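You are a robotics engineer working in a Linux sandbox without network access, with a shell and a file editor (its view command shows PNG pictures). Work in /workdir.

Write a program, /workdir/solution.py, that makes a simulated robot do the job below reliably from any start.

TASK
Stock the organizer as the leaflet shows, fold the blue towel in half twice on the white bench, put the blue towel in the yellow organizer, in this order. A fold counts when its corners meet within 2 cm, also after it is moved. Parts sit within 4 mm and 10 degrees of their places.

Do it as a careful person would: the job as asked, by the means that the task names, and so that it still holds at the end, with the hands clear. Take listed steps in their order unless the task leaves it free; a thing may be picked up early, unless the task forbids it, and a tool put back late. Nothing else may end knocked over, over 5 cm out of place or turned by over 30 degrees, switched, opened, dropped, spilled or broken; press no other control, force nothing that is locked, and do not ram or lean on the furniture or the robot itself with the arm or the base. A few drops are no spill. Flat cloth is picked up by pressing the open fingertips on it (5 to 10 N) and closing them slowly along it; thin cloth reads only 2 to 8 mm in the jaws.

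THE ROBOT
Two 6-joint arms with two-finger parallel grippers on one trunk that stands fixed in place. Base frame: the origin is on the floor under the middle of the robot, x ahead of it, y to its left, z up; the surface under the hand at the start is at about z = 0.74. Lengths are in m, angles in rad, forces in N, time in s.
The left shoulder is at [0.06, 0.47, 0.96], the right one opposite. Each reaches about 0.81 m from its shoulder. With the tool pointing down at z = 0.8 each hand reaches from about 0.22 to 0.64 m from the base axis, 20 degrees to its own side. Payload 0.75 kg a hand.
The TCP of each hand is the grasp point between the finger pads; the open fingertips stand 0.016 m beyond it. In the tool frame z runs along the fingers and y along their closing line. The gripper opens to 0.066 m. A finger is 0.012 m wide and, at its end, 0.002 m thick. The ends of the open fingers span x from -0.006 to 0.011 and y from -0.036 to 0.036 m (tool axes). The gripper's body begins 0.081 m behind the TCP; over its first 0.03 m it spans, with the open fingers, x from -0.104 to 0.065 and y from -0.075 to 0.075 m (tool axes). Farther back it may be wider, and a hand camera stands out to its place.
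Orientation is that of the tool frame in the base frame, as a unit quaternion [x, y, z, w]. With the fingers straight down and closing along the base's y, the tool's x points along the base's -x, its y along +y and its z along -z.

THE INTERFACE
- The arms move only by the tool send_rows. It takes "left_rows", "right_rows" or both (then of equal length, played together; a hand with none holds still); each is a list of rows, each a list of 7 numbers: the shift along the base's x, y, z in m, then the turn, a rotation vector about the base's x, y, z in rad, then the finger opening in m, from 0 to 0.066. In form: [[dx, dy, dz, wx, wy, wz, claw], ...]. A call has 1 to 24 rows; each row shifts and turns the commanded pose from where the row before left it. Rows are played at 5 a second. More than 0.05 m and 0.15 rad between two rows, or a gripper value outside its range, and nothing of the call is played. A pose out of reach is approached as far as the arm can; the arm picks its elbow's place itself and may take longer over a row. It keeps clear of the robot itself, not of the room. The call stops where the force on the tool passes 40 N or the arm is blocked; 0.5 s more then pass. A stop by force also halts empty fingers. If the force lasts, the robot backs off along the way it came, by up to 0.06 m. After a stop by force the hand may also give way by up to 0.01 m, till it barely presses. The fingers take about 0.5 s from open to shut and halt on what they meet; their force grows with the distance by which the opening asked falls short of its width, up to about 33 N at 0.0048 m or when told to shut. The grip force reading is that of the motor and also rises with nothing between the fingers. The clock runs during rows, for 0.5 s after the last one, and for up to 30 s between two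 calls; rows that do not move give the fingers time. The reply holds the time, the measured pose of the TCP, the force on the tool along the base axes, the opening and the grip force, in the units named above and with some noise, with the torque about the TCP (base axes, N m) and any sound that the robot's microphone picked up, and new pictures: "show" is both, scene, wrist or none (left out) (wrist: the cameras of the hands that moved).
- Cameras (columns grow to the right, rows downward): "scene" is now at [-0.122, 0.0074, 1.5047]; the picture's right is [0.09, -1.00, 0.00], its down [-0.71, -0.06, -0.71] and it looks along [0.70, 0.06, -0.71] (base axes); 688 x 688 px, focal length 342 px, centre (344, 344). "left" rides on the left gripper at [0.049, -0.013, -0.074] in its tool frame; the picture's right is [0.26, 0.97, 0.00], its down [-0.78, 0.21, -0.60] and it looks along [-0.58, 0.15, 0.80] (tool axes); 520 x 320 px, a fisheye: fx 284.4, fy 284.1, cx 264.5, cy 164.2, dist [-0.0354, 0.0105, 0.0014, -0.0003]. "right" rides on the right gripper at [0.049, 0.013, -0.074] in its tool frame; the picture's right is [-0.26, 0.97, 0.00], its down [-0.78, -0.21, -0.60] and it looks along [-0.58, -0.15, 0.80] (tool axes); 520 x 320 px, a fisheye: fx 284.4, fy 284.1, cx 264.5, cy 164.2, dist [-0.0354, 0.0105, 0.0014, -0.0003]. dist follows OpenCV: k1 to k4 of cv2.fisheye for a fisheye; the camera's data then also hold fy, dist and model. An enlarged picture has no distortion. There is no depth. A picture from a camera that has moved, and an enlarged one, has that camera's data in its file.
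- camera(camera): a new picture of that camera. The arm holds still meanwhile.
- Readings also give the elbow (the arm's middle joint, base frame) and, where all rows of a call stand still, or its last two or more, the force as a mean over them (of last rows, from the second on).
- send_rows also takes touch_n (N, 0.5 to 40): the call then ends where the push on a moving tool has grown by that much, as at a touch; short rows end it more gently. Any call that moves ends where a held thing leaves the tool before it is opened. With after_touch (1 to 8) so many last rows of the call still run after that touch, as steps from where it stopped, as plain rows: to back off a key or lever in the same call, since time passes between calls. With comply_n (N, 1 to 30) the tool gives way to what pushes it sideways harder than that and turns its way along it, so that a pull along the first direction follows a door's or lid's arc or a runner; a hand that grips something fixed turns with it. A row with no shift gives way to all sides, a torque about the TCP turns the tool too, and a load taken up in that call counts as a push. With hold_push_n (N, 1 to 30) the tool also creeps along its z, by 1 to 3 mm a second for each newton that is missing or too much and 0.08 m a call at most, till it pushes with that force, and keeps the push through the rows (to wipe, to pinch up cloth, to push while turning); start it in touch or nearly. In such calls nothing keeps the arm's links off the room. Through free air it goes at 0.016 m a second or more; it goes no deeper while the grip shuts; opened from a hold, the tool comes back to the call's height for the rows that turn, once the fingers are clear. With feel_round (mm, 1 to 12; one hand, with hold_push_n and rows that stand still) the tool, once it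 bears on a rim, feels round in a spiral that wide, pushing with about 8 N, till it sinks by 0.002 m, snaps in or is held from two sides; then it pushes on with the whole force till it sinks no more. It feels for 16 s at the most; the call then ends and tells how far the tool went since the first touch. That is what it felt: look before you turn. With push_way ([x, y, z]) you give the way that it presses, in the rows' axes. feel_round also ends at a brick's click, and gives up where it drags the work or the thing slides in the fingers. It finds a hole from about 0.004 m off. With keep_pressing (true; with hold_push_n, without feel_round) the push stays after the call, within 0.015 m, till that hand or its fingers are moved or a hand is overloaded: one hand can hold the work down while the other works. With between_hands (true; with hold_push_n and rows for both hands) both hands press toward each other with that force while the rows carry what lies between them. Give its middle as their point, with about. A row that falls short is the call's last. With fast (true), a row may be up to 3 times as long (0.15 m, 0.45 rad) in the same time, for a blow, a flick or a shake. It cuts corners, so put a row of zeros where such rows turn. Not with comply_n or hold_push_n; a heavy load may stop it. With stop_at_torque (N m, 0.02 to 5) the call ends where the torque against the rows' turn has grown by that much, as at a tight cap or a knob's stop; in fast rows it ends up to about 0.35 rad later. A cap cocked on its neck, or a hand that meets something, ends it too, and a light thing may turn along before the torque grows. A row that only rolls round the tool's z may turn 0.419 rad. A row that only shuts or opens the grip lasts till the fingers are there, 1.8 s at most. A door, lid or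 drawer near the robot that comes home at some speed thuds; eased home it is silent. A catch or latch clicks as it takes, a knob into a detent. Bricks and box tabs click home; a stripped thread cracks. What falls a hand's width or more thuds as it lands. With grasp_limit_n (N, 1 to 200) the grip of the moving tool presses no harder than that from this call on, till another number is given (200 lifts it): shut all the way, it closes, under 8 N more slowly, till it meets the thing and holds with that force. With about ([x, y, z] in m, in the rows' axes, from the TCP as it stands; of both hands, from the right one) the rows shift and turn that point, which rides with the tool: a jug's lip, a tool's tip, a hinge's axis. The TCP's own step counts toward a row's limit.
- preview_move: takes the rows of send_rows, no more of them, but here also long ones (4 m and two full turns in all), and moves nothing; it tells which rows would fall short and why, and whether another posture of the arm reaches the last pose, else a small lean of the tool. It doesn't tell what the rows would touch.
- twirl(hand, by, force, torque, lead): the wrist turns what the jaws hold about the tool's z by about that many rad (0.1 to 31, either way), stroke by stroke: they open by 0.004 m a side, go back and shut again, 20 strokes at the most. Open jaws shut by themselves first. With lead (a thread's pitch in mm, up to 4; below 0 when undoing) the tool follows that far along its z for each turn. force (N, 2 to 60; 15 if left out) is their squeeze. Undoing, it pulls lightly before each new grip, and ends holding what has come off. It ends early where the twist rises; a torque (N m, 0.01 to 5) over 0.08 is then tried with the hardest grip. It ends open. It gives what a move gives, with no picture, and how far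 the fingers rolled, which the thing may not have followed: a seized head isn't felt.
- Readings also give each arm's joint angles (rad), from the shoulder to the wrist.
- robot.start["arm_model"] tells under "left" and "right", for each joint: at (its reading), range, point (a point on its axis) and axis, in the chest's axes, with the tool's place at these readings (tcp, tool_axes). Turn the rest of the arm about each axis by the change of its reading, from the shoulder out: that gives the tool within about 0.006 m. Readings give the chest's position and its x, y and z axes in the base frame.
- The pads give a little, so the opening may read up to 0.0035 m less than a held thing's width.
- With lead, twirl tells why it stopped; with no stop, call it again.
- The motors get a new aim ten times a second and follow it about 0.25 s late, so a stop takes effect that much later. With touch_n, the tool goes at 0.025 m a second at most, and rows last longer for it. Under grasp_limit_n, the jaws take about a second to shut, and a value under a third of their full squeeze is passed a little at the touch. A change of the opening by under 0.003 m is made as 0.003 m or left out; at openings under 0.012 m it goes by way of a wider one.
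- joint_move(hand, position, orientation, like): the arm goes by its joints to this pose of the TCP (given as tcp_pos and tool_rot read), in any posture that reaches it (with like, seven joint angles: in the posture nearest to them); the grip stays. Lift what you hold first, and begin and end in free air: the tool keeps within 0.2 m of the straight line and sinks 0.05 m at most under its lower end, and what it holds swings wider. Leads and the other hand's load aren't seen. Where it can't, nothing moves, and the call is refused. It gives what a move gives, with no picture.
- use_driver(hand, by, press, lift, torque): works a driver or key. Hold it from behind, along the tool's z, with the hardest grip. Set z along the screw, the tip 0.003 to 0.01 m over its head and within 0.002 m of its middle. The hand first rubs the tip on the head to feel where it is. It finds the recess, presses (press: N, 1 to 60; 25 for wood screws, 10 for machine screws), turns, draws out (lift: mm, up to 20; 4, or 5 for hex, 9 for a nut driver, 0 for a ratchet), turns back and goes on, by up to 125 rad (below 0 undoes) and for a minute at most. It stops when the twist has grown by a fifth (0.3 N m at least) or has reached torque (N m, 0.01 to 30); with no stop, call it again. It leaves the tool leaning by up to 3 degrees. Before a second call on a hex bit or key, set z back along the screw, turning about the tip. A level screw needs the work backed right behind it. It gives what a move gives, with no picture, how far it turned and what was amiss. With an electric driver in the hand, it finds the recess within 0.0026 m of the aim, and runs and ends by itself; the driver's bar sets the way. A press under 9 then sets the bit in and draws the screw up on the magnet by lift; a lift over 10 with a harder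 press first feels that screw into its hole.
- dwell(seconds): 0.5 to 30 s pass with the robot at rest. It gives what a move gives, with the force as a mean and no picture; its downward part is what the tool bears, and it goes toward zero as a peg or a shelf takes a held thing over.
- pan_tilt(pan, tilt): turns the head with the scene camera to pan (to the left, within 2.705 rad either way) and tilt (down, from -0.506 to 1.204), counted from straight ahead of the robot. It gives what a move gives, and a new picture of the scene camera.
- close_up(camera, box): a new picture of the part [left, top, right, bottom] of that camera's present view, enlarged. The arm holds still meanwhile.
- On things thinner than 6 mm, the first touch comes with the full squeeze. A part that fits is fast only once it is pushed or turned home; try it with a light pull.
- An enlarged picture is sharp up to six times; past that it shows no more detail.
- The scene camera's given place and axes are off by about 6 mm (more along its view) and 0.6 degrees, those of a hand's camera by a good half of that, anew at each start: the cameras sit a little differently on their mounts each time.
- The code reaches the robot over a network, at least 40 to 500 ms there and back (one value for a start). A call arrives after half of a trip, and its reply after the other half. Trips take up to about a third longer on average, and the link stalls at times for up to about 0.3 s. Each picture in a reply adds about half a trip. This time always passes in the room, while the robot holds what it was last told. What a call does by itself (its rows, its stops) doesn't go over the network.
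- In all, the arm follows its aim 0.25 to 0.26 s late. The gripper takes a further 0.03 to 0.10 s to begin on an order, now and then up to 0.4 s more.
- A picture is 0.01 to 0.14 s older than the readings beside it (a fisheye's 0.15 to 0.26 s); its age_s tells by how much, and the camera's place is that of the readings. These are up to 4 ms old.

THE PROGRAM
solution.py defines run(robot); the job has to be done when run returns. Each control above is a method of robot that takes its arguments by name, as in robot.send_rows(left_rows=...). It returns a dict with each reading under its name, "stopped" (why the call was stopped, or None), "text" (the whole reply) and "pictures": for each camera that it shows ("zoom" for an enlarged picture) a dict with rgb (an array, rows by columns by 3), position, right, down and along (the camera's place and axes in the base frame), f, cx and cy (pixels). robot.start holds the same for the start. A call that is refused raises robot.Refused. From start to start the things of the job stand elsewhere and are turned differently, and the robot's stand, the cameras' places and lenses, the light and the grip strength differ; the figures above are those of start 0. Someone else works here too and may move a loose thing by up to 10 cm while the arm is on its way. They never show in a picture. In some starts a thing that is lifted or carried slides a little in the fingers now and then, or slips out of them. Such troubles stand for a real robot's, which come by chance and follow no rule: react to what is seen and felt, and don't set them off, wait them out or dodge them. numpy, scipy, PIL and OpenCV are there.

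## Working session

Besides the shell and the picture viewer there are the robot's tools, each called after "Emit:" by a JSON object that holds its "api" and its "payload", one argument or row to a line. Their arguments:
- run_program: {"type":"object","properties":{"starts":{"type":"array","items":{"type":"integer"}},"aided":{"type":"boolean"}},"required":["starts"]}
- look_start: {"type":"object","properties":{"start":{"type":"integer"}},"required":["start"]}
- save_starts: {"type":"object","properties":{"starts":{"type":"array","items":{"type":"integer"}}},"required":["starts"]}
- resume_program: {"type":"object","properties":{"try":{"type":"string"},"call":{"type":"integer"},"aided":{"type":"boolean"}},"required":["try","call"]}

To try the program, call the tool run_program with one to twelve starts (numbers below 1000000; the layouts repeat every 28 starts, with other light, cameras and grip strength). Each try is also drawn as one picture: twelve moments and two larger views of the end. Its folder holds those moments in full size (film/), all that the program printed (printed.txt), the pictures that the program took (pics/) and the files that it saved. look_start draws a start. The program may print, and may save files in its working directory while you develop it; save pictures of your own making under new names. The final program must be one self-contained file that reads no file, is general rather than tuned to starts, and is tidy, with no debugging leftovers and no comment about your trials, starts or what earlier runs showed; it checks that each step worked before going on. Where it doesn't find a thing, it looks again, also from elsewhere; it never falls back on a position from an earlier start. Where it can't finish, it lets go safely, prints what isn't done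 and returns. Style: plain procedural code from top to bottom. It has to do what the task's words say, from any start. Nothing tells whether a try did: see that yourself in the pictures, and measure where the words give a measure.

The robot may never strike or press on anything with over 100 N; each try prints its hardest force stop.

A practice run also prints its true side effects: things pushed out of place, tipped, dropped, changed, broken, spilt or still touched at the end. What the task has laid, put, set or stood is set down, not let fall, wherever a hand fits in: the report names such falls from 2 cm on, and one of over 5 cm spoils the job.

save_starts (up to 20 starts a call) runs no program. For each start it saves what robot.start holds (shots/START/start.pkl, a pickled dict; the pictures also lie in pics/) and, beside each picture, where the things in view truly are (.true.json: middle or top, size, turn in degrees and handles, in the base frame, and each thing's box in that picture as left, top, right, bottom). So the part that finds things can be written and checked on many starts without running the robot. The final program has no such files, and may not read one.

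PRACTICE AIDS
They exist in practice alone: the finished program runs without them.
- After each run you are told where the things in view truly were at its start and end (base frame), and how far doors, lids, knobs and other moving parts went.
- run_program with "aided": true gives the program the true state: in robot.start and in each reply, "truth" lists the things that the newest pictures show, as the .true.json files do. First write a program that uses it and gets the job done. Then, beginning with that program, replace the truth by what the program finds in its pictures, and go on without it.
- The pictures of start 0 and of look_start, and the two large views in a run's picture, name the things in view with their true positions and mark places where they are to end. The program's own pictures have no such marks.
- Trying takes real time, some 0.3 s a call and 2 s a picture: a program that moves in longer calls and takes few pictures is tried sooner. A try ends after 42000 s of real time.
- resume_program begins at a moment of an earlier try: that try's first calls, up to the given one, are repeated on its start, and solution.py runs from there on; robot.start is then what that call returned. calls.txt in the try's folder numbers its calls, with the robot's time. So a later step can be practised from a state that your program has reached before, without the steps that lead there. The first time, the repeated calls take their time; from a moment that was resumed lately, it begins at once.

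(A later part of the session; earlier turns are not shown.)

```bash
cd /workdir; cat dev/p5_towel.py
```

```text
# ---------------------------------------------------------------- seeing the towel

CLOTH = BENCH + 0.002
SIDES = np.array([0.297, 0.333])
# Where the towel is, where grips on it have failed, and toward which heading its corners lie while it is folded.
TOWEL = {'middle': np.array([0.5, 0.3]), 'missed': [], 'loose': None}


def is_blue(rgb):
    colour = cv2.GaussianBlur(rgb.astype(np.float32), (0, 0), 0.7)
    return (colour[..., 2] > 1.25 * colour[..., 0] + 4) & (colour[..., 2] > 1.05 * colour[..., 1])


def area_of(outline):
    return cross(outline, np.roll(outline, -1, 0)).sum() / 2


def centre_of(outline):
    ahead = np.roll(outline, -1, 0)
    return cross(outline, ahead) @ (outline + ahead) / (6 * area_of(outline))


def towel_outline(camera):
    """The outline of the towel on the bench, counterclockwise in steps of 2 mm."""
    grid = level_grid((0.55, 0.2), 0.68, 0.001, CLOTH)[260:-300]
    blue = is_blue(sample(camera, grid)) & (grid[..., :2] @ TOP['inward'][1] > TOP['edges'][1])
    blue = cv2.morphologyEx(blue.astype(np.uint8), cv2.MORPH_CLOSE, np.ones((3, 3)))
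    contours = cv2.findContours(blue, cv2.RETR_EXTERNAL, cv2.CHAIN_APPROX_NONE)[0]
    contour = max(contours, key=cv2.contourArea, default=None)
    if contour is None or cv2.contourArea(contour) < 4000:
        return None
    points = grid[contour[:, 0, 1], contour[:, 0, 0], :2]
    points = (np.roll(points, 1, 0) + points + np.roll(points, -1, 0)) / 3
    if area_of(points) < 0:
        points = points[::-1]
    along = np.r_[0, np.cumsum(norm(np.diff(points, axis=0)))]
    return np.column_stack([np.interp(np.arange(0, along[-1], 0.002), along, points[:, k]) for k in (0, 1)])


def outline_corners(outline):
    """The points of the outline that can be taken between the fingers, with how much each is like a true corner."""
    ahead, behind = np.roll(outline, -14, 0) - outline, np.roll(outline, 14, 0) - outline
    angles = np.arctan2(cross(ahead, behind), (ahead * behind).sum(1)) % (2 * np.pi)
    found = []
    for index in np.argsort(angles):
        if angles[index] > 2.45:
            break
        if any(norm(outline[index] - other['point']) < 0.04 for other in found):
            continue
        straight = []
        for way in (1, -1):
            side = outline[(index + way * np.arange(2, 160)) % len(outline)]
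            lengths = [n for n in range(8, 158, 6) if np.abs(cross(side[:n] - side[0], unit(side[n] - side[0]))).max() < 0.004]
            straight.append(0.002 * max(lengths, default=4))
        square = np.exp(-((angles[index] - np.pi / 2) / 0.6) ** 2)
        found.append({'point': outline[index], 'inward': unit(unit(ahead[index]) + unit(behind[index])),
                      'angle': angles[index], 'straight': straight,
                      'quality': square * (0.4 + 0.3 * sum(min(length / 0.15, 1) for length in straight))})
    return found


def edge_length(pair):
    return norm(pair['left']['point'] - pair['right']['point'])


def frame_of(pair):
    """The ways along the edge between two corners, from right to left, and away from the robot."""
    along = unit(pair['left']['point'] - pair['right']['point'])
    return along, np.array([along[1], -along[0]])


def box_of(outline):
    """The smallest box round an outline: its middle, its long and short side and the long one's heading."""
    middle, (a, b), angle = cv2.minAreaRect(outline.astype(np.float32))
    return np.array(middle), max(a, b), min(a, b), np.radians(angle) + np.pi / 2 * (b > a)


def fit_sides(outline):
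    """Where the outline's four sides meet, counterclockwise from near right, how much of each corner is missing, and how crooked the sides are."""
    middle, _, _, angle = box_of(outline)
    turn = rot_z(wrap(4 * angle) / 4)[:2, :2]
    local = (outline - middle) @ turn
    room, lines, crooked = np.abs(local).max(0) - np.abs(local), [], 0
    for axis, sign in ((0, -1), (1, -1), (0, 1), (1, 1)):
        points = local[(sign * local[:, axis] > 0) & (room[:, axis] < 0.06) & (room[:, 1 - axis] > 0.035)]
        if len(points) < 20:
            return None, np.full(4, np.inf), np.inf
        slope, offset = np.polyfit(points[:, 1 - axis], points[:, axis], 1)
        crooked = max(crooked, np.abs(points[:, axis] - slope * points[:, 1 - axis] - offset).max())
        lines.append(np.r_[np.roll([1, -slope], axis), -offset])
    meets = np.cross(lines, np.roll(lines, -1, 0))
    corners = middle + meets[:, :2] / meets[:, 2:] @ turn.T
    return corners, cKDTree(outline).query(corners)[0], crooked


def side_lengths(corners):
    """The lengths of the near, right, far and left side."""
    return norm(corners - np.roll(corners, 1, 0))


def look_at_towel(robot):
    """The towel's outline in the scene camera's view."""
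    stand_aside(robot)
    middle = at(TOWEL['middle'], CLOTH)
    for half in (0.25, 0.36, 0.6, 0.3):
        camera = scene_zoom(robot, middle, half)
        outline = towel_outline(camera)
        if outline is not None:
            middle = at(centre_of(outline), CLOTH)
            pixels = project(camera, np.column_stack([outline, np.full(len(outline), CLOTH)]))
            if pixels.min() > 4 and (pixels.max(0) < np.subtract(camera['rgb'].shape[1::-1], 5)).all():
                TOWEL['middle'] = middle[:2]
                TOWEL['camera'] = camera  #dev
                learn_offset(outline)  #dev
                return outline
    raise GiveUp('the towel is not to be seen')


def corner_in(camera, corner, within=0.025):
    """Where a camera shows this corner, or None."""
    grid = level_grid(corner['point'], within + 0.007, 0.0005, CLOTH)
    blue = cv2.morphologyEx(is_blue(sample(camera, grid)).astype(np.uint8), cv2.MORPH_OPEN, np.ones((3, 3)))
    shifts = grid[blue > 0, :2] - corner['point']
    if len(shifts) < 200:
        return None
    depth = shifts @ corner['inward'] + 0.3 * np.abs(cross(shifts, corner['inward']))
    shift = shifts[depth < depth.min() + 0.001].mean(0)
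    return corner['point'] + shift if norm(shift) < within else None


def edge_in(camera, point, front, level=CLOTH):
    """How far beyond a point a camera shows the towel's edge that faces this heading. Or None."""
    steps = np.stack(np.meshgrid(np.arange(0.025, -0.025, -0.0005), np.arange(-0.025, 0.025, 0.001)), -1)
    blue = is_blue(sample(camera, on_organizer(steps, level, np.r_[point, front])))
    rows = blue.any(1) & ~blue[:, 0]
    return np.percentile(steps[0, np.argmax(blue[rows], 1), 0], 70) if rows.sum() > 15 else None


# ---------------------------------------------------------------- handling cloth

BODY_RIMS = np.array([np.add(middle, np.multiply(half, (x, y, 1))) for middle, half in BODY for x in (-1, 1)
                      for y in np.linspace(-1, 1, int(half[1] / 0.012) + 1)])


def leaning(hand, point, axes, toward, angles, tip=None):
    """The poses with the fingertips at a point that lean further by these angles toward a heading, and which of them are possible."""
    axes = rot_z(toward) @ rot_y(-angles) @ rot_z(-toward) @ axes
    positions = point - np.einsum('nij,nj->ni', axes, low_tip(axes) if tip is None else tip + 0 * axes[:, 0])
    fine = reaches(hand, positions, axes) & reaches(hand, positions - 0.008 * UP, axes)
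    return positions, axes, fine & (sunk(TOP['heights'], BODY_RIMS, positions, axes) < -0.006)


def reaching(hand, point, yaw, lean=0, pitch=0, toward=None, most=1.2, tip=None):
    """The pose with the fingertips at a point that leans so much, or more or less toward a heading as the reach asks for. Or None."""
    toward = bearing(point - SHOULDER[hand]) if toward is None else toward
    more = np.arange(-max(lean, 0), most, 0.02)
    positions, axes, fine = leaning(hand, point, rot_y(pitch) @ tool(yaw, lean), toward, more, tip)
    best = np.argmin(np.abs(more) + 25 * strain(hand, positions, axes) + 10 * ~fine)
    return (positions[best], axes[best]) if fine.any() else None


def level_tips(hand, point, yaw, lean=0, most=0.8):
    """As reaching, with both fingertips at the same height."""
    outward = heading(yaw) @ (point - SHOULDER[hand])[:2] > 0
    return reaching(hand, point, yaw, lean, 0, yaw if outward else yaw + np.pi, most - lean if outward else min(most, 0.5))


def effort(hand, pose):
    return np.arccos(min(-pose[1][2, 2], 1)) + 15 * strain(hand, *pose)


def rolled(pose, yaw, angle):
    """The pose turned about its fingertips so that the finger to the left of the heading yaw stands higher."""
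    axes = rot(angle * at(heading(yaw), 0)) @ pose[1]
    return pose[0] + (pose[1] - axes) @ low_tip(axes), axes


def tips(hand):
    return point_of(hand, ARM[hand]['tip'])


def holds_cloth(hand):
    return 'tip' in ARM[hand] and ARM[hand]['width'] > 0.0008


def follow_on(robot, paths, **options):
    """Follows the paths to their ends, also where the joints' friction is read as a force and stops the call."""
    count, done = max(map(len, paths.values())), 0
    paths = {hand: [tcp(hand)] + path + path[-1:] * (count - len(path)) for hand, path in paths.items()}
    for _ in range(3):
        reply = follow(robot, {hand: path[done + 1:] for hand, path in paths.items()}, **options)
        if not reply['stopped']:
            break
        done = min(np.argmin(sum(norm([pose[0] for pose in path] - tcp(hand)[0]) for hand, path in paths.items())), count - 1)
    return reply


def hover(robot, grips, show='wrist'):
    """Brings each hand's open fingertips over the pose of its grip. Returns the hands' cameras."""
    paths = {}
    for hand, grip in grips.items():
        (position, axes), path = grip['pose'], [tcp(hand)]
        if norm((path[0][0] - position)[:2]) > 0.05:
            path += line(hand, path[-1], (at(position, 0.89) - 0.03 * axes[:, 2] * [1, 1, 0], axes), 0.048)
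        paths[hand] = path[1:] + line(hand, path[-1], (position + 0.035 * UP, axes), 0.048)
        ARM[hand]['grip'] = grip['opening']
    if not show:
        return follow_on(robot, paths)
    pictures = follow_on(robot, {hand: path + path[-1:] * 3 for hand, path in paths.items()}, show=show)['pictures']
    return {hand: hand_camera(pictures[hand], hand, ARM[hand]['read'], ARM[hand]['error']) if hand in pictures
            else hand_view(robot, hand) for hand in grips}


def press_down(robot, grips):
    """Sets the fingertips down from just over their poses, making up for where the joints' friction leaves them."""
    poses = {hand: grip['pose'] for hand, grip in grips.items()}
    follow(robot, {hand: line(hand, tcp(hand), (position + 0.01 * UP, axes), 0.02) for hand, (position, axes) in poses.items()})
    depths = {hand: np.interp(norm(tcp(hand)[0] - SHOULDER[hand]), [0.35, 0.55], [0.004, 0.007]) for hand in grips}
    follow(robot, {hand: line(hand, tcp(hand), (position - at(0.5 * (tcp(hand)[0] - position), depths[hand]), axes), 0.007)
                   for hand, (position, axes) in poses.items()})
    for hand, grip in grips.items():
        ARM[hand].update(tip=low_tip(grip['pose'][1]), yaw=grip['yaw'], lean=grip.get('lean', 0), pitch=0)
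    log('    down', *[(mm(tcp(hand)[0] - p), mm(turn_between(a, tcp(hand)[1]))) for hand, (p, a) in poses.items()])


def rub(robot, goals, push, step=0.007):
    """Moves each hand's fingers slowly to an opening while their tips press and drift by a shift."""
    start = {hand: ARM[hand]['grip'] for hand in goals}
    shares = np.linspace(0, 1, int(max(abs(opening - start[hand]) for hand, (opening, _) in goals.items()) / step) + 2)
    # A firm push would make the soft arm slide away from its shoulder.
    back = {hand: 0.0006 * push * (push > 11) * at(unit((SHOULDER[hand] - tcp(hand)[0])[:2]), 0) for hand in goals}
    for _ in range(3):
        shares = np.r_[[shares[0]] * (2 + 2 * (push > 11)), shares, 1]
        reply = send(robot, {hand: [(share * at(drift, 0) + min(k / 3, 1) * back[hand], DOWN) for k, share in enumerate(shares)]
                             for hand, (_, drift) in goals.items()},
                     {hand: start[hand] + (opening - start[hand]) * shares[1:] for hand, (opening, _) in goals.items()},
                     hold_push_n=push, push_way=[0, 0, -1])
        if not reply['stopped']:
            break
        done = min((ARM[hand]['width'] - start[hand]) / (opening - start[hand]) for hand, (opening, _) in goals.items())
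        shares = np.unique(np.r_[shares[shares > done], 1])
    for hand, (opening, _) in goals.items():
        ARM[hand]['slack'][1], ARM[hand]['grip'] = 1, opening
    if push > 11 and not reply['stopped']:
        log('    rubbed', *[(mm(tips(hand)), ARM[hand]['width'], ARM[hand]['force']) for hand in goals])
        send(robot, {hand: [(0 * UP, DOWN), (-0.8 * back[hand], DOWN)] for hand in goals}, {hand: [ARM[hand]['grip']] for hand in goals})


def raise_tips(robot, hands, height):
    follow_on(robot, {hand: line(hand, tcp(hand), (tcp(hand)[0] + (BENCH + height - tips(hand)[2]) * UP, tcp(hand)[1]), 0.012)
                      for hand in hands})


def leave_cloth(robot, hands):
    """Raises the hands, which open wide once they are off the cloth."""
    level = max(tips(hand)[2] for hand in hands) - BENCH
    if min(ARM[hand]['grip'] for hand in hands) < 0.045:
        raise_tips(robot, hands, level + 0.012)
        send(robot, {hand: [ARM[hand]['read']] * 2 for hand in hands}, {hand: [0.05] for hand in hands})
    raise_tips(robot, hands, level + 0.05)
    for hand in hands:
        del ARM[hand]['tip']


def let_go(robot, hands, opening=0.03):
    send(robot, {hand: [ARM[hand]['read']] * 3 for hand in hands}, {hand: [0.012, opening] for hand in hands})
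    leave_cloth(robot, hands)


def close_on_cloth(robot, grips, push=7, step=0.007, tries=1):
    """Presses the open fingertips down and closes them slowly. Tells whether all of them hold cloth, and else lets go."""
    empty = grips
    for more in range(tries):
        if more:
            hover(robot, empty, None)
        press_down(robot, empty)
        rub(robot, {hand: (0, grip['drift']) for hand, grip in empty.items()}, push + 3 * more, step)
        raise_tips(robot, empty, 0.014)
        log('    closed', *[(hand, ARM[hand]['width'], nearest_true(tips(hand))) for hand in empty])
        empty = {hand: dict(grip, opening=grip['opening'] + 0.006) for hand, grip in empty.items() if not holds_cloth(hand)}
        if not empty:
            return True
    let_go(robot, list(grips))
    return False


def grip_yaw(hand, corner, turn, across=False):
    """The yaw for taking a corner that is then turned by so much, closing along its middle line or across it. Or None."""
    point, options = at(corner['point'] + (0.024 if across else 0.008) * corner['inward'], CLOTH), []
    outward = bearing(point - SHOULDER[hand])
    for skew in (0, 0.25, -0.25) + (0.5, -0.5) * across:
        for half in (0, np.pi):
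            yaw = outward + wrap(bearing(corner['inward']) + np.pi / 2 * (not across) + skew + half - outward)
            pose = level_tips(hand, point, yaw, most=0.8 if across else 0.5)
< truncated lines 297-431 >
... min(0.03 * share, 0.007)) * heading(axis + share * turn),
                                  CLOTH), yaw + share * turn, most=0.9) for share in np.linspace(0, 1, count)]

    options = {hand: [(yaw, path(hand, yaw, 6)) for yaw in axis + np.arange(-4, 4) * np.pi / 4] for hand in ARM}
    options = {hand: [(yaw, poses) for yaw, poses in found if None not in poses and abs(yaw_of(hand, poses[-1]) - yaw_of(hand, poses[0]) - turn) < 1]
               for hand, found in options.items()}
    choices = [(min(min(map(hands_gap, left, right)), 0.06) - 0.01 * max(effort('left', pose) for pose in left)
                - 0.01 * max(effort('right', pose) for pose in right) - 0.002 * (abs(yaw_of('left', left[0])) + abs(yaw_of('right', right[0]) - 1)), a, b)
               for a, left in options['left'] for b, right in options['right'] if min(map(hands_gap, left, right)) > 0.025]
    if not choices:
        return False
    yaws = dict(zip(ARM, max(choices)[1:]))
    paths = {hand: path(hand, yaw, int(max(norm(place - middle) / 0.02, abs(turn) / 0.1)) + 4) for hand, yaw in yaws.items()}
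    log('   wheel', max(choices), axis, turn)
    grips = {hand: {'pose': (poses[0][0] + 0.002 * UP, poses[0][1]), 'yaw': yaws[hand], 'opening': 0} for hand, poses in paths.items()}
    hover(robot, grips, None)
    press_down(robot, grips)
    follow(robot, {hand: [(position + min(tips(hand)[2] - CLOTH - 0.002, 0.01) * UP, axes) for position, axes in poses[:1] * 2 + poses]
                   for hand, poses in paths.items()}, hold_push_n=8, push_way=[0, 0, -1])
    log('   wheeled', *[(mm(tcp(hand)[0] - paths[hand][-1][0]), ARM[hand]['force']) for hand in ARM])
    leave_cloth(robot, list(ARM))
    TOWEL['middle'] = place
    return True


# ---------------------------------------------------------------- pulling the towel open

def room_at(points):
    """How far points are inside the free part of the bench."""
    return np.min([bench_margin(points), organizer_gap(points), leaflet_gap(points)], axis=0)


def within_reach(hand, points):
    return (0.2 < norm(points - SHOULDER[hand][:2])) & (norm(points - SHOULDER[hand][:2]) < 0.655)


def worth_trying(outline):
    """The outline's corners other than the ends of a fold, those counting less where a grip has failed."""
    return [dict(corner, quality=corner['quality'] * 0.2 ** sum(norm(corner['point'] - point) < 0.03 for point in TOWEL['missed']))
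            for corner in outline_corners(outline) if TOWEL['loose'] is None or corner['inward'] @ heading(TOWEL['loose']) < -0.4]


def trail(body, way, lengths):
    """A flat thing is dragged by a point, its middle lying at body from there. Returns its turn and its travel."""
    arm = 1.2 * norm(body)
    before = wrap(bearing(-body) - way)
    after = 2 * np.arctan(np.tan(before / 2) * np.exp(-lengths / arm))
    return after - before, lengths + arm * np.log(np.cos(before / 2) ** 2 / np.cos(after / 2) ** 2)


def possible_drags(hand, hull, centre, corner):
    """For each drag by this corner that the room allows: its end, the towel's turn and the towel's travel."""
    point, lengths, drags = corner['point'], np.arange(0.04, 0.5, 0.025), []
    least = min(room_at(hull).min() - 0.02, 0.0)
    for way in bearing(point - centre) + np.radians(np.arange(-90, 91, 10)):
        turns, travels = trail(centre - point, way, lengths)
        ends = point + lengths[:, None] * heading(way)
        hulls = ends[:, None] + (hull - point) @ np.swapaxes(rot_z(turns), 1, 2)[:, :2, :2]
        fine = (room_at(hulls).min(1) > least) & (room_at(ends) > 0.035) & within_reach(hand, ends) & (organizer_gap(ends) > 0.055)
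        for k in range(np.argmin(np.r_[fine, False])):
            drags.append({'hand': hand, 'corner': corner, 'end': ends[k], 'turn': turns[k], 'travel': travels[k],
                          'way': way, 'hull': hulls[k], 'body': centre - point})
    return drags


def carried(drag, points):
    return drag['end'] + (points - drag['corner']['point']) @ rot_z(drag['turn'])[:2, :2].T


def plan_drag(outline, history):
    """The drag that pulls out the most cloth or brings a corner to the right hand, also counting the next one. Or None."""
    hull = cv2.approxPolyDP(cv2.convexHull(outline.astype(np.float32)), 0.006, True)[:, 0].astype(float)
    centre, corners = centre_of(outline), worth_trying(outline)
    for corner in corners:
        out = unit(corner['point'] - centre)
        corner['short'] = max(norm(SIDES) - np.ptp(hull @ out), 0)
        corner['fresh'] = 1 / (1 + 3 * sum(weight * max(out @ way, 0) ** 4 for way, weight in history))

    def gain(drag):
        corner, right = drag['corner'], SHOULDER['right'][:2]
        spread = min(drag['travel'], 1.6 * corner['short'] + 0.02, 0.28)
        handed = ramp(norm(drag['end'] - right), 0.68, 0.6) - ramp(norm(corner['point'] - right), 0.68, 0.6)
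        return corner['quality'] * corner['fresh'] * (spread + 0.25 * max(handed, 0)) * (1 - 0.25 * abs(drag['turn']))

    best = (0, None)
    for corner in corners:
        hand = next((hand for hand in ARM if can_take(hand, corner, 0)), None)
        drags = sorted(possible_drags(hand, hull, centre, corner) if hand else [], key=lambda drag: -gain(drag))
        for drag in drags[:6] + drags[6::12]:
            later = [0]
            for other in corners:
                moved = dict(other, point=carried(drag, other['point']))
                if other is not corner and other['quality'] > 0.25 and within_reach('left', moved['point']) and room_at(moved['point']) > 0.01:
                    later += map(gain, possible_drags('left', drag['hull'], carried(drag, centre), moved))
            score = gain(drag) + 0.3 * max(later) + 0.1 * min(room_at(drag['hull']).min(), 0)
            if score > best[0]:
                best = (score, drag)
    return best[1]


def drag_towel(robot, drag):
    hand, corner = drag['hand'], drag['corner']
    if not take_corner(robot, hand, corner, drag['turn']):
        return False
    start, way = tips(hand)[:2], []
    length = norm(drag['end'] - start)
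    for gone in np.linspace(0, length, 8)[1:]:
        way.append([*(start + gone * unit(drag['end'] - start)), CLOTH + min(0.014, 0.004 + 0.2 * (length - gone)),
                    ARM[hand]['yaw'] + trail(drag['body'], drag['way'], gone)[0]])
    lead_cloth(robot, {hand: way})
    smooth_out(robot, [hand])
    TOWEL['middle'] = carried(drag, corner['point'] + drag['body'])
    return True


def fold_corner():
    """Where the towel's near right corner is to lie for folding."""
    x = max(TOP['edges'][0] + 0.04, 0.3)
    return np.array([x, max(organizer_corners()[:, 1].max() + 0.04, np.interp(x, [0.3, 0.4], [0.01, -0.04]))])


def hang_out(robot, hand):
    """Lifts the towel by the one hand that holds it till it hangs free, and draws it out on the bench."""
    (x, y), start, yaw = fold_corner(), tips(hand)[:2], wrap(ARM[hand]['yaw'])
    first, last = ((x + 0.1, y + 0.05), (x + 0.12, y + 0.42)) if hand == 'left' else ((x + 0.06, y + 0.08), (x + 0.16, y + 0.06))
    first, last, ARM[hand]['yaw'] = np.array(first), np.array(last), yaw
    end = -0.5 * SIDE[hand] + np.clip(yaw + 0.5 * SIDE[hand], -1.2, 1.2)
    ARM[hand]['lean'], TOWEL['loose'] = 0, None
    lead_cloth(robot, {hand: [[*start, max(tips(hand)[2], BENCH + 0.12), yaw], [start[0], max(start[1], first[1] - 0.1), BENCH + 0.35, end],
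                              [*first, BENCH + 0.45, end]]}, 0.04)
    robot.dwell(seconds=1)
    lead_cloth(robot, {hand: [[*(first + share * (last - first)), BENCH + z, end]
                              for share, z in ((0.12, 0.39), (0.45, 0.24), (0.85, 0.08), (1, 0.02))]})
    smooth_out(robot, [hand])
    TOWEL['middle'] = (first + last) / 2


def shake_out(robot, outline):
    """Hangs a tangled towel from one point, which leaves a true corner lying free at its other end."""
    corners = sorted(worth_trying(outline), key=lambda corner: -corner['quality'])
    for hand, corner in [(hand, corner) for hand in ARM for corner in corners if corner['quality'] > 0.15 and can_take(hand, corner, 0)][:1]:
        if take_top_corner(robot, hand, corner, 0):
            return hang_out(robot, hand)
    inside = outline[::10] + 0.03 * unit(centre_of(outline) - outline[::10])
    for hand in ARM:
        for point in inside[np.argsort(-room_at(inside))]:
            yaw = bearing(point - SHOULDER[hand][:2])
            pose = level_tips(hand, at(point, CLOTH + 0.003), yaw)
            if (pose is not None and (room_at(point) > 0.02 or beyond_tray(point) < -0.04)
                    and all(norm(point - missed) > 0.03 for missed in TOWEL['missed'])):
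                grips, ARM[hand]['inner'] = {hand: {'pose': pose, 'yaw': yaw, 'opening': OPEN, 'drift': (0, 0)}}, 0
                hover(robot, grips)
                TOWEL['missed'].append(point)
                return close_on_cloth(robot, grips, step=0.013) and hang_out(robot, hand)
    raise GiveUp('the towel lies out of reach')


def turn_for(pair):
    return wrap(np.pi / 2 - bearing(pair['left']['point'] - pair['right']['point']))


def best_pair(outline):
    """The two corners, one for each hand, that most likely are the ends of one edge. Returns that likelihood too."""
    corners, best = worth_trying(outline), (0, None)
    for pair in ({'right': right, 'left': left} for right in corners for left in corners if left is not right):
        edge, turn = bearing(pair['left']['point'] - pair['right']['point']), turn_for(pair)
        angles = np.array([wrap(edge - bearing(pair['right']['inward'])), wrap(bearing(pair['left']['inward']) - edge - np.pi)])
        square = np.exp(-np.sum(((angles * np.sign(angles.sum()) - np.pi / 4) / 0.55) ** 2))
        score = (np.sqrt(pair['left']['quality'] * pair['right']['quality']) * (0.25 + 0.75 * square) * (1 - 0.1 * abs(turn))
                 * ramp(edge_length(pair), 0.18, 0.27) * ramp(edge_length(pair), 0.36, 0.34)
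                 * np.prod([ramp(norm(pair[hand]['point'] - SHOULDER[hand][:2]), 0.95, 0.58) for hand in ARM]))
        if score > best[0] and abs(turn) < 1.9 and all(can_take(hand, pair[hand], turn) for hand in ARM):
            best = (score, pair)
    return best


def lead_edge(robot, stations, width, y, step=0.03):
    """Carries the edge held by both hands through stations (x, z over the bench), square to the robot, so wide and about y."""
    edge = tips('left') - tips('right')
    start = np.r_[(tips('left') + tips('right')) / 2, norm(edge), wrap(bearing(edge) - np.pi / 2)]
    goals = np.array([[x, y, BENCH + z, width, 0] for x, z in stations])
    states = np.vstack([np.linspace(start, goals[0], 7)[1:], goals[1:]])
    return lead_cloth(robot, {hand: [[*(state[:2] + SIDE[hand] * state[3] / 2 * heading(state[4] + np.pi / 2)), state[2],
                                      ARM[hand]['yaw'] + state[4] - start[4]] for state in states] for hand in ARM}, step)


def near_edge(y):
    return (TOP['edges'][0] - TOP['inward'][0, 1] * y) / TOP['inward'][0, 0]


def lay_over_edge(robot, hang, width, y, end):
    """Lowers the end of what hangs so long from the hands in front of the bench, and draws it over the edge onto the bench
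    till the hands are at the end. So it comes to lie smooth, with nothing tucked under."""
    edge, rest = near_edge(y), hang - 0.06
    x = max(edge - 0.055, 0.215)
    lead_edge(robot, [(x + 0.04, hang + 0.005), (x - 0.005, hang + 0.005)], width, y)
    note(robot.dwell(seconds=0.6))
    lead_edge(robot, [(x, rest)], width, y, 0.02)
    peek(robot, 'gap', at_=np.array([x + 0.03, y, BENCH + hang / 2]), half=0.22)
    return lead_edge(robot, [(edge + 0.25 * rest, 0.82 * rest), (edge + 0.68 * rest, 0.45 * rest + 0.01), (min(edge + rest, end - 0.04), 0.035),
                             (end - 0.025, 0.016), (end, 0.01)], width, y, 0.025)


def drop_out(robot):
    """Lays the towel down after a hand has lost it."""
    for hand in ARM:
        if 'tip' in ARM[hand] and not holds_cloth(hand):
            let_go(robot, [hand])
    for hand in ARM:
        if 'tip' in ARM[hand]:
            stand_aside(robot)
            hang_out(robot, hand)


def span():
    return norm(tips('left') - tips('right'))


def draw_taut(robot):
    """Parts the hands till the edge between them holds them back."""
    def part(step):
        before = span()
        lead_cloth(robot, {'left': [[*(tips('left') + [0, step, 0]), ARM['left']['yaw']]]}, 0.008)
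        log('     part', mm(span()), mm(span() - before), ARM['left']['force'])
        return span() - before

    while span() < 0.315 and part(0.015) > 0.009:
        pass
    part(-0.008)


def corner_again(robot, corner):
    """The corner as it lies now that the towel may have been shifted."""
    outline = towel_outline(scene_zoom(robot, at(corner['point'], CLOTH), 0.25))
    alike = [other for other in (outline_corners(outline) if outline is not None else [])
             if other['inward'] @ corner['inward'] > 0.7 and norm(other['point'] - corner['point']) < 0.07]
    return min(alike, key=lambda other: norm(other['point'] - corner['point']), default=corner)


def spread_towel(robot, pair, take):
    """Hangs the towel from two corners and lays it on the bench with them far from the robot. Tells whether it took hold."""
    if not take(robot, 'right', pair['right'], turn_for(pair)):
        return False
    if not take(robot, 'left', corner_again(robot, pair['left']), turn_for(pair)):
        smooth_out(robot, ['right'])
        return False
    (near, right), width, TOWEL['loose'] = fold_corner(), np.clip(span() - 0.01, 0.2, 0.29), None
    log('   spread', mm(edge_length(pair)), mm(span()), [ARM[hand]['width'] for hand in ARM])
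    if (lead_cloth(robot, {hand: [[*tips(hand)[:2], BENCH + 0.08, ARM[hand]['yaw']]] for hand in ARM})
            and lead_edge(robot, [(near, 0.33)], width, right + 0.012 + width / 2, 0.04)):
        draw_taut(robot)
    if not all(map(holds_cloth, ARM)):
        drop_out(robot)
        return True
    width, length = span(), SIDES[int(span() < 0.302)]
    y = right + 0.012 + width / 2
    end = min(near_edge(y) + length + 0.012, 0.045 + np.sqrt(0.73 ** 2 - (right + 0.482) ** 2))
    lay_over_edge(robot, length - 0.01, width, y, end)
    peek(robot, 'laid', at_=np.array([end - 0.15, y, CLOTH]), half=0.24)
    for hand in ARM:
        ARM[hand]['inner'] = abs(ARM[hand]['inner']) * np.sign(heading(ARM[hand]['yaw'] + np.pi / 2) @ [-1, -SIDE[hand]])
    smooth_out(robot, list(ARM))
    TOWEL['middle'] = np.array([end - length / 2, y])
    return True


def pull_in(robot, outline):
    """Draws a towel that hangs over the bench's near edge farther onto it. Tells whether there was room."""
    middle, way = centre_of(outline), min(room_at(outline[outline[:, 0] > outline[:, 0].mean()] + [0.07, 0]).min() + 0.06, 0.07)
    point = middle + [0.25 * np.ptp(outline[:, 0]), 0]
    return way > 0.02 and any(shove(robot, place, place + [way, 0], 0) for place in (point, middle))
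```

```bash
cd /workdir; sed -n '/^def curling/,/^def open_towel/p' dev/old_p6_082.py; sed -n 297,431p dev/p5_towel.py; cat dev/e28.py
```

```text
def curling(hand, point, inward, side, bite, roll, lean=0):
    """The grip on an edge: the finger on one side rests on the towel, the other comes up to it along the bench. Or None."""
    yaw, opening = bearing(inward) - side * np.pi / 2, bite + 0.014
    pose = level_tips(hand, at(point + (bite - opening / 2) * inward, CLOTH + 0.001), yaw, lean, 0.95)
    return pose and {'pose': rolled(pose, yaw, side * roll), 'yaw': yaw, 'lean': lean, 'opening': opening, 'drift': opening / 2 * inward}


def end_grips(pair):
    """Both hands' grips for the folded towel's end between two corners, or None."""
    along, ahead = frame_of(pair)
    leans = {'left': np.interp(edge_length(pair), [0.14, 0.17], [0.33, 0.15]), 'right': 0.72}      # which keep the hands apart
    grips = {hand: curling(hand, corner['point'] - SIDE[hand] * INSET[hand] * along, ahead, SIDE[hand], 0.036, 0.054, leans[hand])
             for hand, corner in pair.items()}
    fine = all(grips[hand] and room_at(pair[hand]['point']) > 0.012 for hand in ARM)
    return grips if fine and hands_gap(grips['left']['pose'], grips['right']['pose']) > 0.012 else None


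def lead_end(robot, frame, insets, stations, step=0.02):
    """Leads the held end through stations: the way ahead of a left corner (x, y, heading), the height and the hands' pitch.
    The hands keep to their insets from the left side."""
    return lead_cloth(robot, {hand: [[*on_organizer((x, -insets[k]), BENCH + z, frame), frame[2] - SIDE[hand] * np.pi / 2,
                                      ARM[hand]['lean'], pitch / (1 + k)] for x, z, pitch in stations]
                              for k, hand in enumerate(ARM)}, step)


def far_end(camera, guess, width):
    """The far left corner (x, y, heading) of the half that lies, from its far edge and the sides next to it."""
    blue = is_blue(camera['rgb'])
    bare = ~blue & (cv2.GaussianBlur(camera['rgb'], (0, 0), 1).mean(2) > 0.45 * WHITE['scene'].mean())
    shades = cv2.GaussianBlur(np.dstack([blue, bare]).astype(np.float32), (0, 0), 2)
    marks = np.array([(0, -y, 1, 0, 1) for y in np.arange(0.004, width - 0.02, 0.004)]
                     + [(-x, y, 0, side, weight * (1.5 - x / 0.06)) for x in np.arange(0.004, 0.08, 0.004)
                        for y, side, weight in ((0, 1, 1), (-width, -1, 0.4))])

    def score(poses):
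        inside, outside = (sample(camera, on_organizer(marks[:, :2] + way * marks[:, 2:4], CLOTH + 0.002, poses), shades)
                           for way in (-0.0025, 0.0025))
        return (inside[..., 0] * outside[..., 1]) @ marks[:, 4]

    steps = np.meshgrid(np.arange(-0.06, 0.061, 0.004), np.arange(-0.04, 0.041, 0.004), np.arange(-0.45, 0.46, 0.05))
    poses = guess + np.stack(steps, -1).reshape(-1, 3)
    pose, best = climb(score, poses[np.argmax(score(poses))], [0.002, 0.002, 0.025])
    log('   far end', mm(pose), '%.1f' % best, nearest_true(at(pose, CLOTH)))
    return pose if best > 10 else guess.copy()


def iron(robot, corner):
    """Pins the folded towel with one finger and strokes out over its corner (x, y, heading) with the other."""
    yaw = corner[2] - np.pi / 2
    pose = level_tips('left', on_organizer((-0.044, -0.016), CLOTH + 0.006, corner), yaw)
    if pose is not None:
        grips = {'left': {'pose': rolled(pose, yaw, 0.06), 'yaw': yaw, 'opening': 0.008}}
        hover(robot, grips, None)
        press_down(robot, grips)
        rub(robot, {'left': (OPEN, 0.029 * heading(corner[2]))}, 4, 0.01)
        leave_cloth(robot, ['left'])


def fold_second(robot, pair, length, breadth):
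    """Takes both layers by their near end and turns them over onto the far end, like a page.
    Returns the corner (x, y, heading) where they meet, or None."""
    camera = hover(robot, end_grips(pair))['left']
    seen = corner_in(camera, pair['left'])
    dump(camera, 'over_l'); log('   over', seen is not None and (mm(seen - pair['left']['point']), nearest_true(at(seen, CLOTH))))
    pair['left']['point'] = pair['left']['point'] if seen is None else seen
    if not end_grips(pair) or not close_on_cloth(robot, end_grips(pair), 10, 0.006):
        return None
    back, insets = length - 0.055, (pair['left']['point'] - tips('left')[:2]) @ frame_of(pair)[0] - 0.002 + np.array([0, span() + 0.003])
    log('   insets', mm(insets), mm(hands_gap(tcp('left'), tcp('right'))))
    guess = np.array([max(TOP['edges'][0] + length / 2 + 0.015, 0.245 + back), tips('left')[1] + insets[0], -0.03])
    held = lead_end(robot, guess, insets, [(tips('left')[0] - guess[0] - 0.015, 0.04, -0.1), (-back, 0.085, 0)])
    camera = scene_zoom(robot, on_organizer((-0.05, -0.07), CLOTH + 0.02, guess), 0.17); dump(camera, 'up_s')
    corner = far_end(camera, guess, breadth)
    tell(robot, corner, 'held', ['left'])
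    if not held or not lead_end(robot, corner, insets, [(0.01 - length / 2, 0.088, 0.1), (-0.09, 0.06, 0.25), (-0.06, 0.037, 0.3)]):
        lead_end(robot, guess, insets, [(-back, 0.08, 0), (-back, 0.02, 0)])
        let_go(robot, list(ARM), 0.05)
        return None
    for short, z in ((0.038, 0.025), (0.03, 0.016)):
        camera = hand_view(robot, 'left'); dump(camera, 'near_l')
        seen = corner_in(camera, {'point': corner[:2], 'inward': -heading(corner[2] + np.pi / 4)})
        log('   corner', seen is not None and (mm(seen - corner[:2]), nearest_true(at(seen, CLOTH))))
        corner[:2] = corner[:2] if seen is None else seen
        lead_end(robot, corner, insets, [(-short, z, 0.3)], 0.013)
    tell(robot, corner, 'low2', ['left'])
    open_along(robot, heading(corner[2]))
    lead_end(robot, corner, insets, [(-0.012, 0.016, 0), (0.024, 0.014, 0)], 0.013)
    leave_cloth(robot, list(ARM))
    TOWEL.update(middle=on_organizer((-length / 4, -breadth / 2), 0, corner)[:2], loose=corner[2] + np.pi / 4)
    return corner


def fold_again(robot, corners, length):
    """Turns the folded towel so that its open side faces left, and folds it from its near end. Returns as fold_second."""
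    axis = bearing(corners[3] + corners[2] - corners[0] - corners[1])
    for _ in range(4):
        if abs(axis) > 0.3 or end_grips(near_pair(corners)) is None:
            if not wheel(robot, corners.mean(0), axis, 0.1, fold_corner() + [length / 2, 0.09], -axis - 0.05):
                return None
            TOWEL['loose'] = np.pi / 2
        else:
            corner = fold_second(robot, near_pair(corners), length, edge_length(near_pair(corners)) - 0.002)
            if corner is not None:
                return corner
        found = lies_as(look_at_towel(robot), [1, 0.5], 1.3)
        snap('turned'); log('  TURNED', true_gaps(), found is not None)
        if found is None:
            break
        corners = found[0]
        axis = bearing(corners[1] + corners[2] - corners[0] - corners[3])
    return None


def open_towel(robot, outline, state):
            twist = max(abs(yaw - outward), abs(yaw + turn - outward))
            if pose is not None and twist < 2.6:
                options.append((effort(hand, pose) + abs(skew) + 0.1 * twist, yaw))
    return min(options, default=(0, None))[1]


def can_take(hand, corner, turn):
    free = room_at(corner['point']) > 0.01 and organizer_gap(corner['point']) > 0.035
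    return ((free or beyond_tray(corner['point'] + 0.03 * corner['inward']) < -0.025)
            and any(grip_yaw(hand, corner, turn, across) is not None for across in (False, True)))


def nip(robot, hand, corner, turn):
    """Takes a corner by its tip, with one finger on the cloth and the other pressed on the bench just outside it."""
    corner, yaw = dict(corner), grip_yaw(hand, corner, turn)
    if yaw is None:
        return False
    side = np.sign(heading(yaw + np.pi / 2) @ corner['inward'])
    for bite in (0.026, 0.03):
        middle = bite * corner['inward'] - (bite + 0.01) / 2 * side * heading(yaw + np.pi / 2)
        pose = level_tips(hand, at(corner['point'] + middle, CLOTH), yaw, most=0.56)
        grip = {'pose': pose, 'yaw': yaw, 'opening': bite + 0.01, 'drift': (0, 0)}
        seen = None if pose is None else corner_in(hover(robot, {hand: grip})[hand], corner)
        if seen is None:
            log('   nip: not seen', hand, pose is None)
            break
        log('   nip', hand, 'seen', mm(seen - corner['point']), 'effort %.2f' % effort(hand, pose), nearest_true(at(seen, CLOTH)))
        grip['pose'] = rolled((pose[0] + at(seen - corner['point'], 0), pose[1]), yaw, 0.05 * side)
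        ARM[hand]['inner'] = side
        if close_on_cloth(robot, {hand: grip}, step=0.013):
            return True
        corner['point'] = seen
    return False


def pinch(robot, hand, corner, turn, inset=0.026, opening=OPEN):
    """Takes a corner with a finger on either side of it."""
    yaw = grip_yaw(hand, corner, turn, across=True)
    pose = None if yaw is None else level_tips(hand, at(corner['point'] + inset * corner['inward'], CLOTH), yaw)
    if pose is None:
        return False
    log('   pinch', hand, 'effort %.2f' % effort(hand, pose), nearest_true(at(corner['point'], CLOTH)))
    grip, ARM[hand]['inner'] = {'pose': pose, 'yaw': yaw, 'opening': opening, 'drift': (0, 0)}, 0
    seen = corner_in(hover(robot, {hand: grip})[hand], corner)
    if seen is not None:
        grip['pose'] = pose[0] + at(seen - corner['point'], 0), pose[1]
    return close_on_cloth(robot, {hand: grip}, step=0.01)


def take_corner(robot, hand, corner, turn):
    if nip(robot, hand, corner, turn) or pinch(robot, hand, corner, turn) or pinch(robot, hand, corner, turn, 0.036):
        return True
    TOWEL['missed'].append(corner['point'])
    return False


def take_top_corner(robot, hand, corner, turn):
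    """Takes only the uppermost layer at a corner, if it can."""
    return pinch(robot, hand, corner, turn, 0.03, 0.04) or take_corner(robot, hand, corner, turn)


def cloth_path(hand, points):
    """The poses that bring the holding fingertips to these points (x, y, z, yaw, lean, pitch), as far as they reach."""
    path = [tcp(hand)]
    for point in np.array(points):
        pose = reaching(hand, point[:3], *point[3:], tip=ARM[hand]['tip'])
        if pose is None: log('    OUT OF REACH', hand, point)  #dev
        path.append(pose or path[-1])
    return path[1:]


def lead_cloth(robot, ways, step=0.03):
    """Leads the held cloth through each hand's points (x, y, z, yaw and maybe lean and pitch). Tells whether all of them still hold it."""
    starts = {hand: [*tips(hand), ARM[hand]['yaw'], ARM[hand]['lean'], ARM[hand]['pitch']] for hand in ways}
    ways = {hand: np.array([starts[hand]] + [[*point, *starts[hand][len(point):]] for point in way]) for hand, way in ways.items()}
    lengths = np.max([norm(np.diff(way, axis=0) * [1, 1, 1, 0.2, 0.2, 0.2]) for way in ways.values()], axis=0)
    along = np.r_[0, np.cumsum(lengths + 1e-6)]
    shares, paths = np.linspace(0, along[-1], int(along[-1] / step) + 2)[1:], {}
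    for hand, way in ways.items():
        paths[hand] = cloth_path(hand, np.column_stack([np.interp(shares, along, column) for column in way.T]))
        ARM[hand]['yaw'], ARM[hand]['lean'], ARM[hand]['pitch'] = way[-1, 3:]
    follow_on(robot, paths)
    return all(map(holds_cloth, ways))


def smooth_out(robot, hands):
    """Sets the held corners down where they are and lets go, stroking those that are held by their tips outward."""
    for _ in range(2):
        if max(abs(tips(hand)[2] - CLOTH - 0.004) for hand in hands) > 0.003:
            lead_cloth(robot, {hand: [[*tips(hand)[:2], CLOTH + 0.004, ARM[hand]['yaw']]] for hand in hands}, 0.012)
    send(robot, {hand: [ARM[hand]['read']] * 2 for hand in hands}, {hand: [0.012 if ARM[hand]['inner'] else 0.05] for hand in hands})
    ends = {hand: tips(hand)[:2] - 0.019 * ARM[hand]['inner'] * heading(ARM[hand]['yaw'] + np.pi / 2) for hand in hands if ARM[hand]['inner']}
    if ends:
        lead_cloth(robot, {hand: [[*end, CLOTH + z, ARM[hand]['yaw']] for z in (0.003, -0.003)] for hand, end in ends.items()}, 0.007)
    leave_cloth(robot, hands)


def shove(robot, point, end, turn, level=CLOTH):
    """Presses the open fingertips on the towel and slides and turns it with them. Tells whether a hand reaches."""
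    shares = np.linspace(0, 1, int(max(norm(end - point) / 0.02, abs(turn) / 0.1)) + 2)

    def path(hand, yaw, shares):
        return [level_tips(hand, at(point + share * (end - point), level), yaw + share * turn) for share in shares]

    options = []
    for hand in ARM:
        for yaw in bearing((point + end) / 2 - SHOULDER[hand][:2]) - turn / 2 + np.linspace(-1.2, 1.2, 9):
            poses = path(hand, yaw, np.linspace(0, 1, 7))
            if all(pose is not None for pose in poses):
                options.append((max(effort(hand, pose) for pose in poses), hand, yaw))
    if not options:
        return False
    _, hand, yaw = min(options)
    poses = [pose for pose in path(hand, yaw, shares) if pose is not None]
    grips = {hand: {'pose': (poses[0][0] + 0.002 * UP, poses[0][1]), 'yaw': yaw, 'opening': OPEN}}
    hover(robot, grips)
    press_down(robot, grips)
    lower = min(tips(hand)[2] - level - 0.002, 0.01) * UP
    follow(robot, {hand: [(position + lower, axes) for position, axes in poses[:1] + poses]}, hold_push_n=14, push_way=[0, 0, -1])
    log('   shoved', hand, mm(tcp(hand)[0] - poses[-1][0]), mm(turn_between(poses[-1][1], tcp(hand)[1])), ARM[hand]['force'])
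    leave_cloth(robot, [hand])
    TOWEL['middle'] = end
    return True


def hands_gap(left, right):
    points = gripper_points(0.03)[::3]
    return cKDTree(left[0] + points @ left[1].T).query(right[0] + points @ right[1].T)[0].min()


def wheel(robot, middle, axis, half, place, turn):
    """Presses a hand on each end of the towel, so far from its middle along the heading axis,
    and slides and turns it with both, keeping it taut. Tells whether they reach."""
    def path(hand, yaw, count):
        return [reaching(hand, at(middle + share * (place - middle) + SIDE[hand] * (half + min(0.03 * share, 0.007)) * heading(axis + share * turn),

def run(robot):
    begin(robot); LIMIT[0] = TRUTH['time'] + 560; k = (0, 1, 2, 3, 4, 6, 7, 8, 9, 13, 21, 23).index(start_no())
    PAR.update(open1=0.05, push1=13, open2=(0.05, 0.058)[k % 2], push2=(17, 23)[k // 2 % 2]); log('PAR', PAR)
    try:
        look_over_bench(robot); back = make_room(robot)
        for n in NIPPLES: n.update(state='seated', middle=seat_of(n), axis=UP)
        TOP['towel'] = False; TOP['heights'] = widened(height_map(), 0.012)
        while fold_towel(robot):
            if LIMIT[0] - TRUTH['time'] < 60: LIMIT[0] = TRUTH['time'] + 60
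            ok = put_towel_in(robot); log('IN', ok, spread4()); corner_dumps(robot, 'Tc')
            inspect(robot, tc().mean(0)[:2], bearing(TOWEL['middle'] - tc().mean(0)[:2]), 'T', ['right', 'left'])
    except GiveUp as e: log('GIVEUP', e)
    look_away(robot)
```

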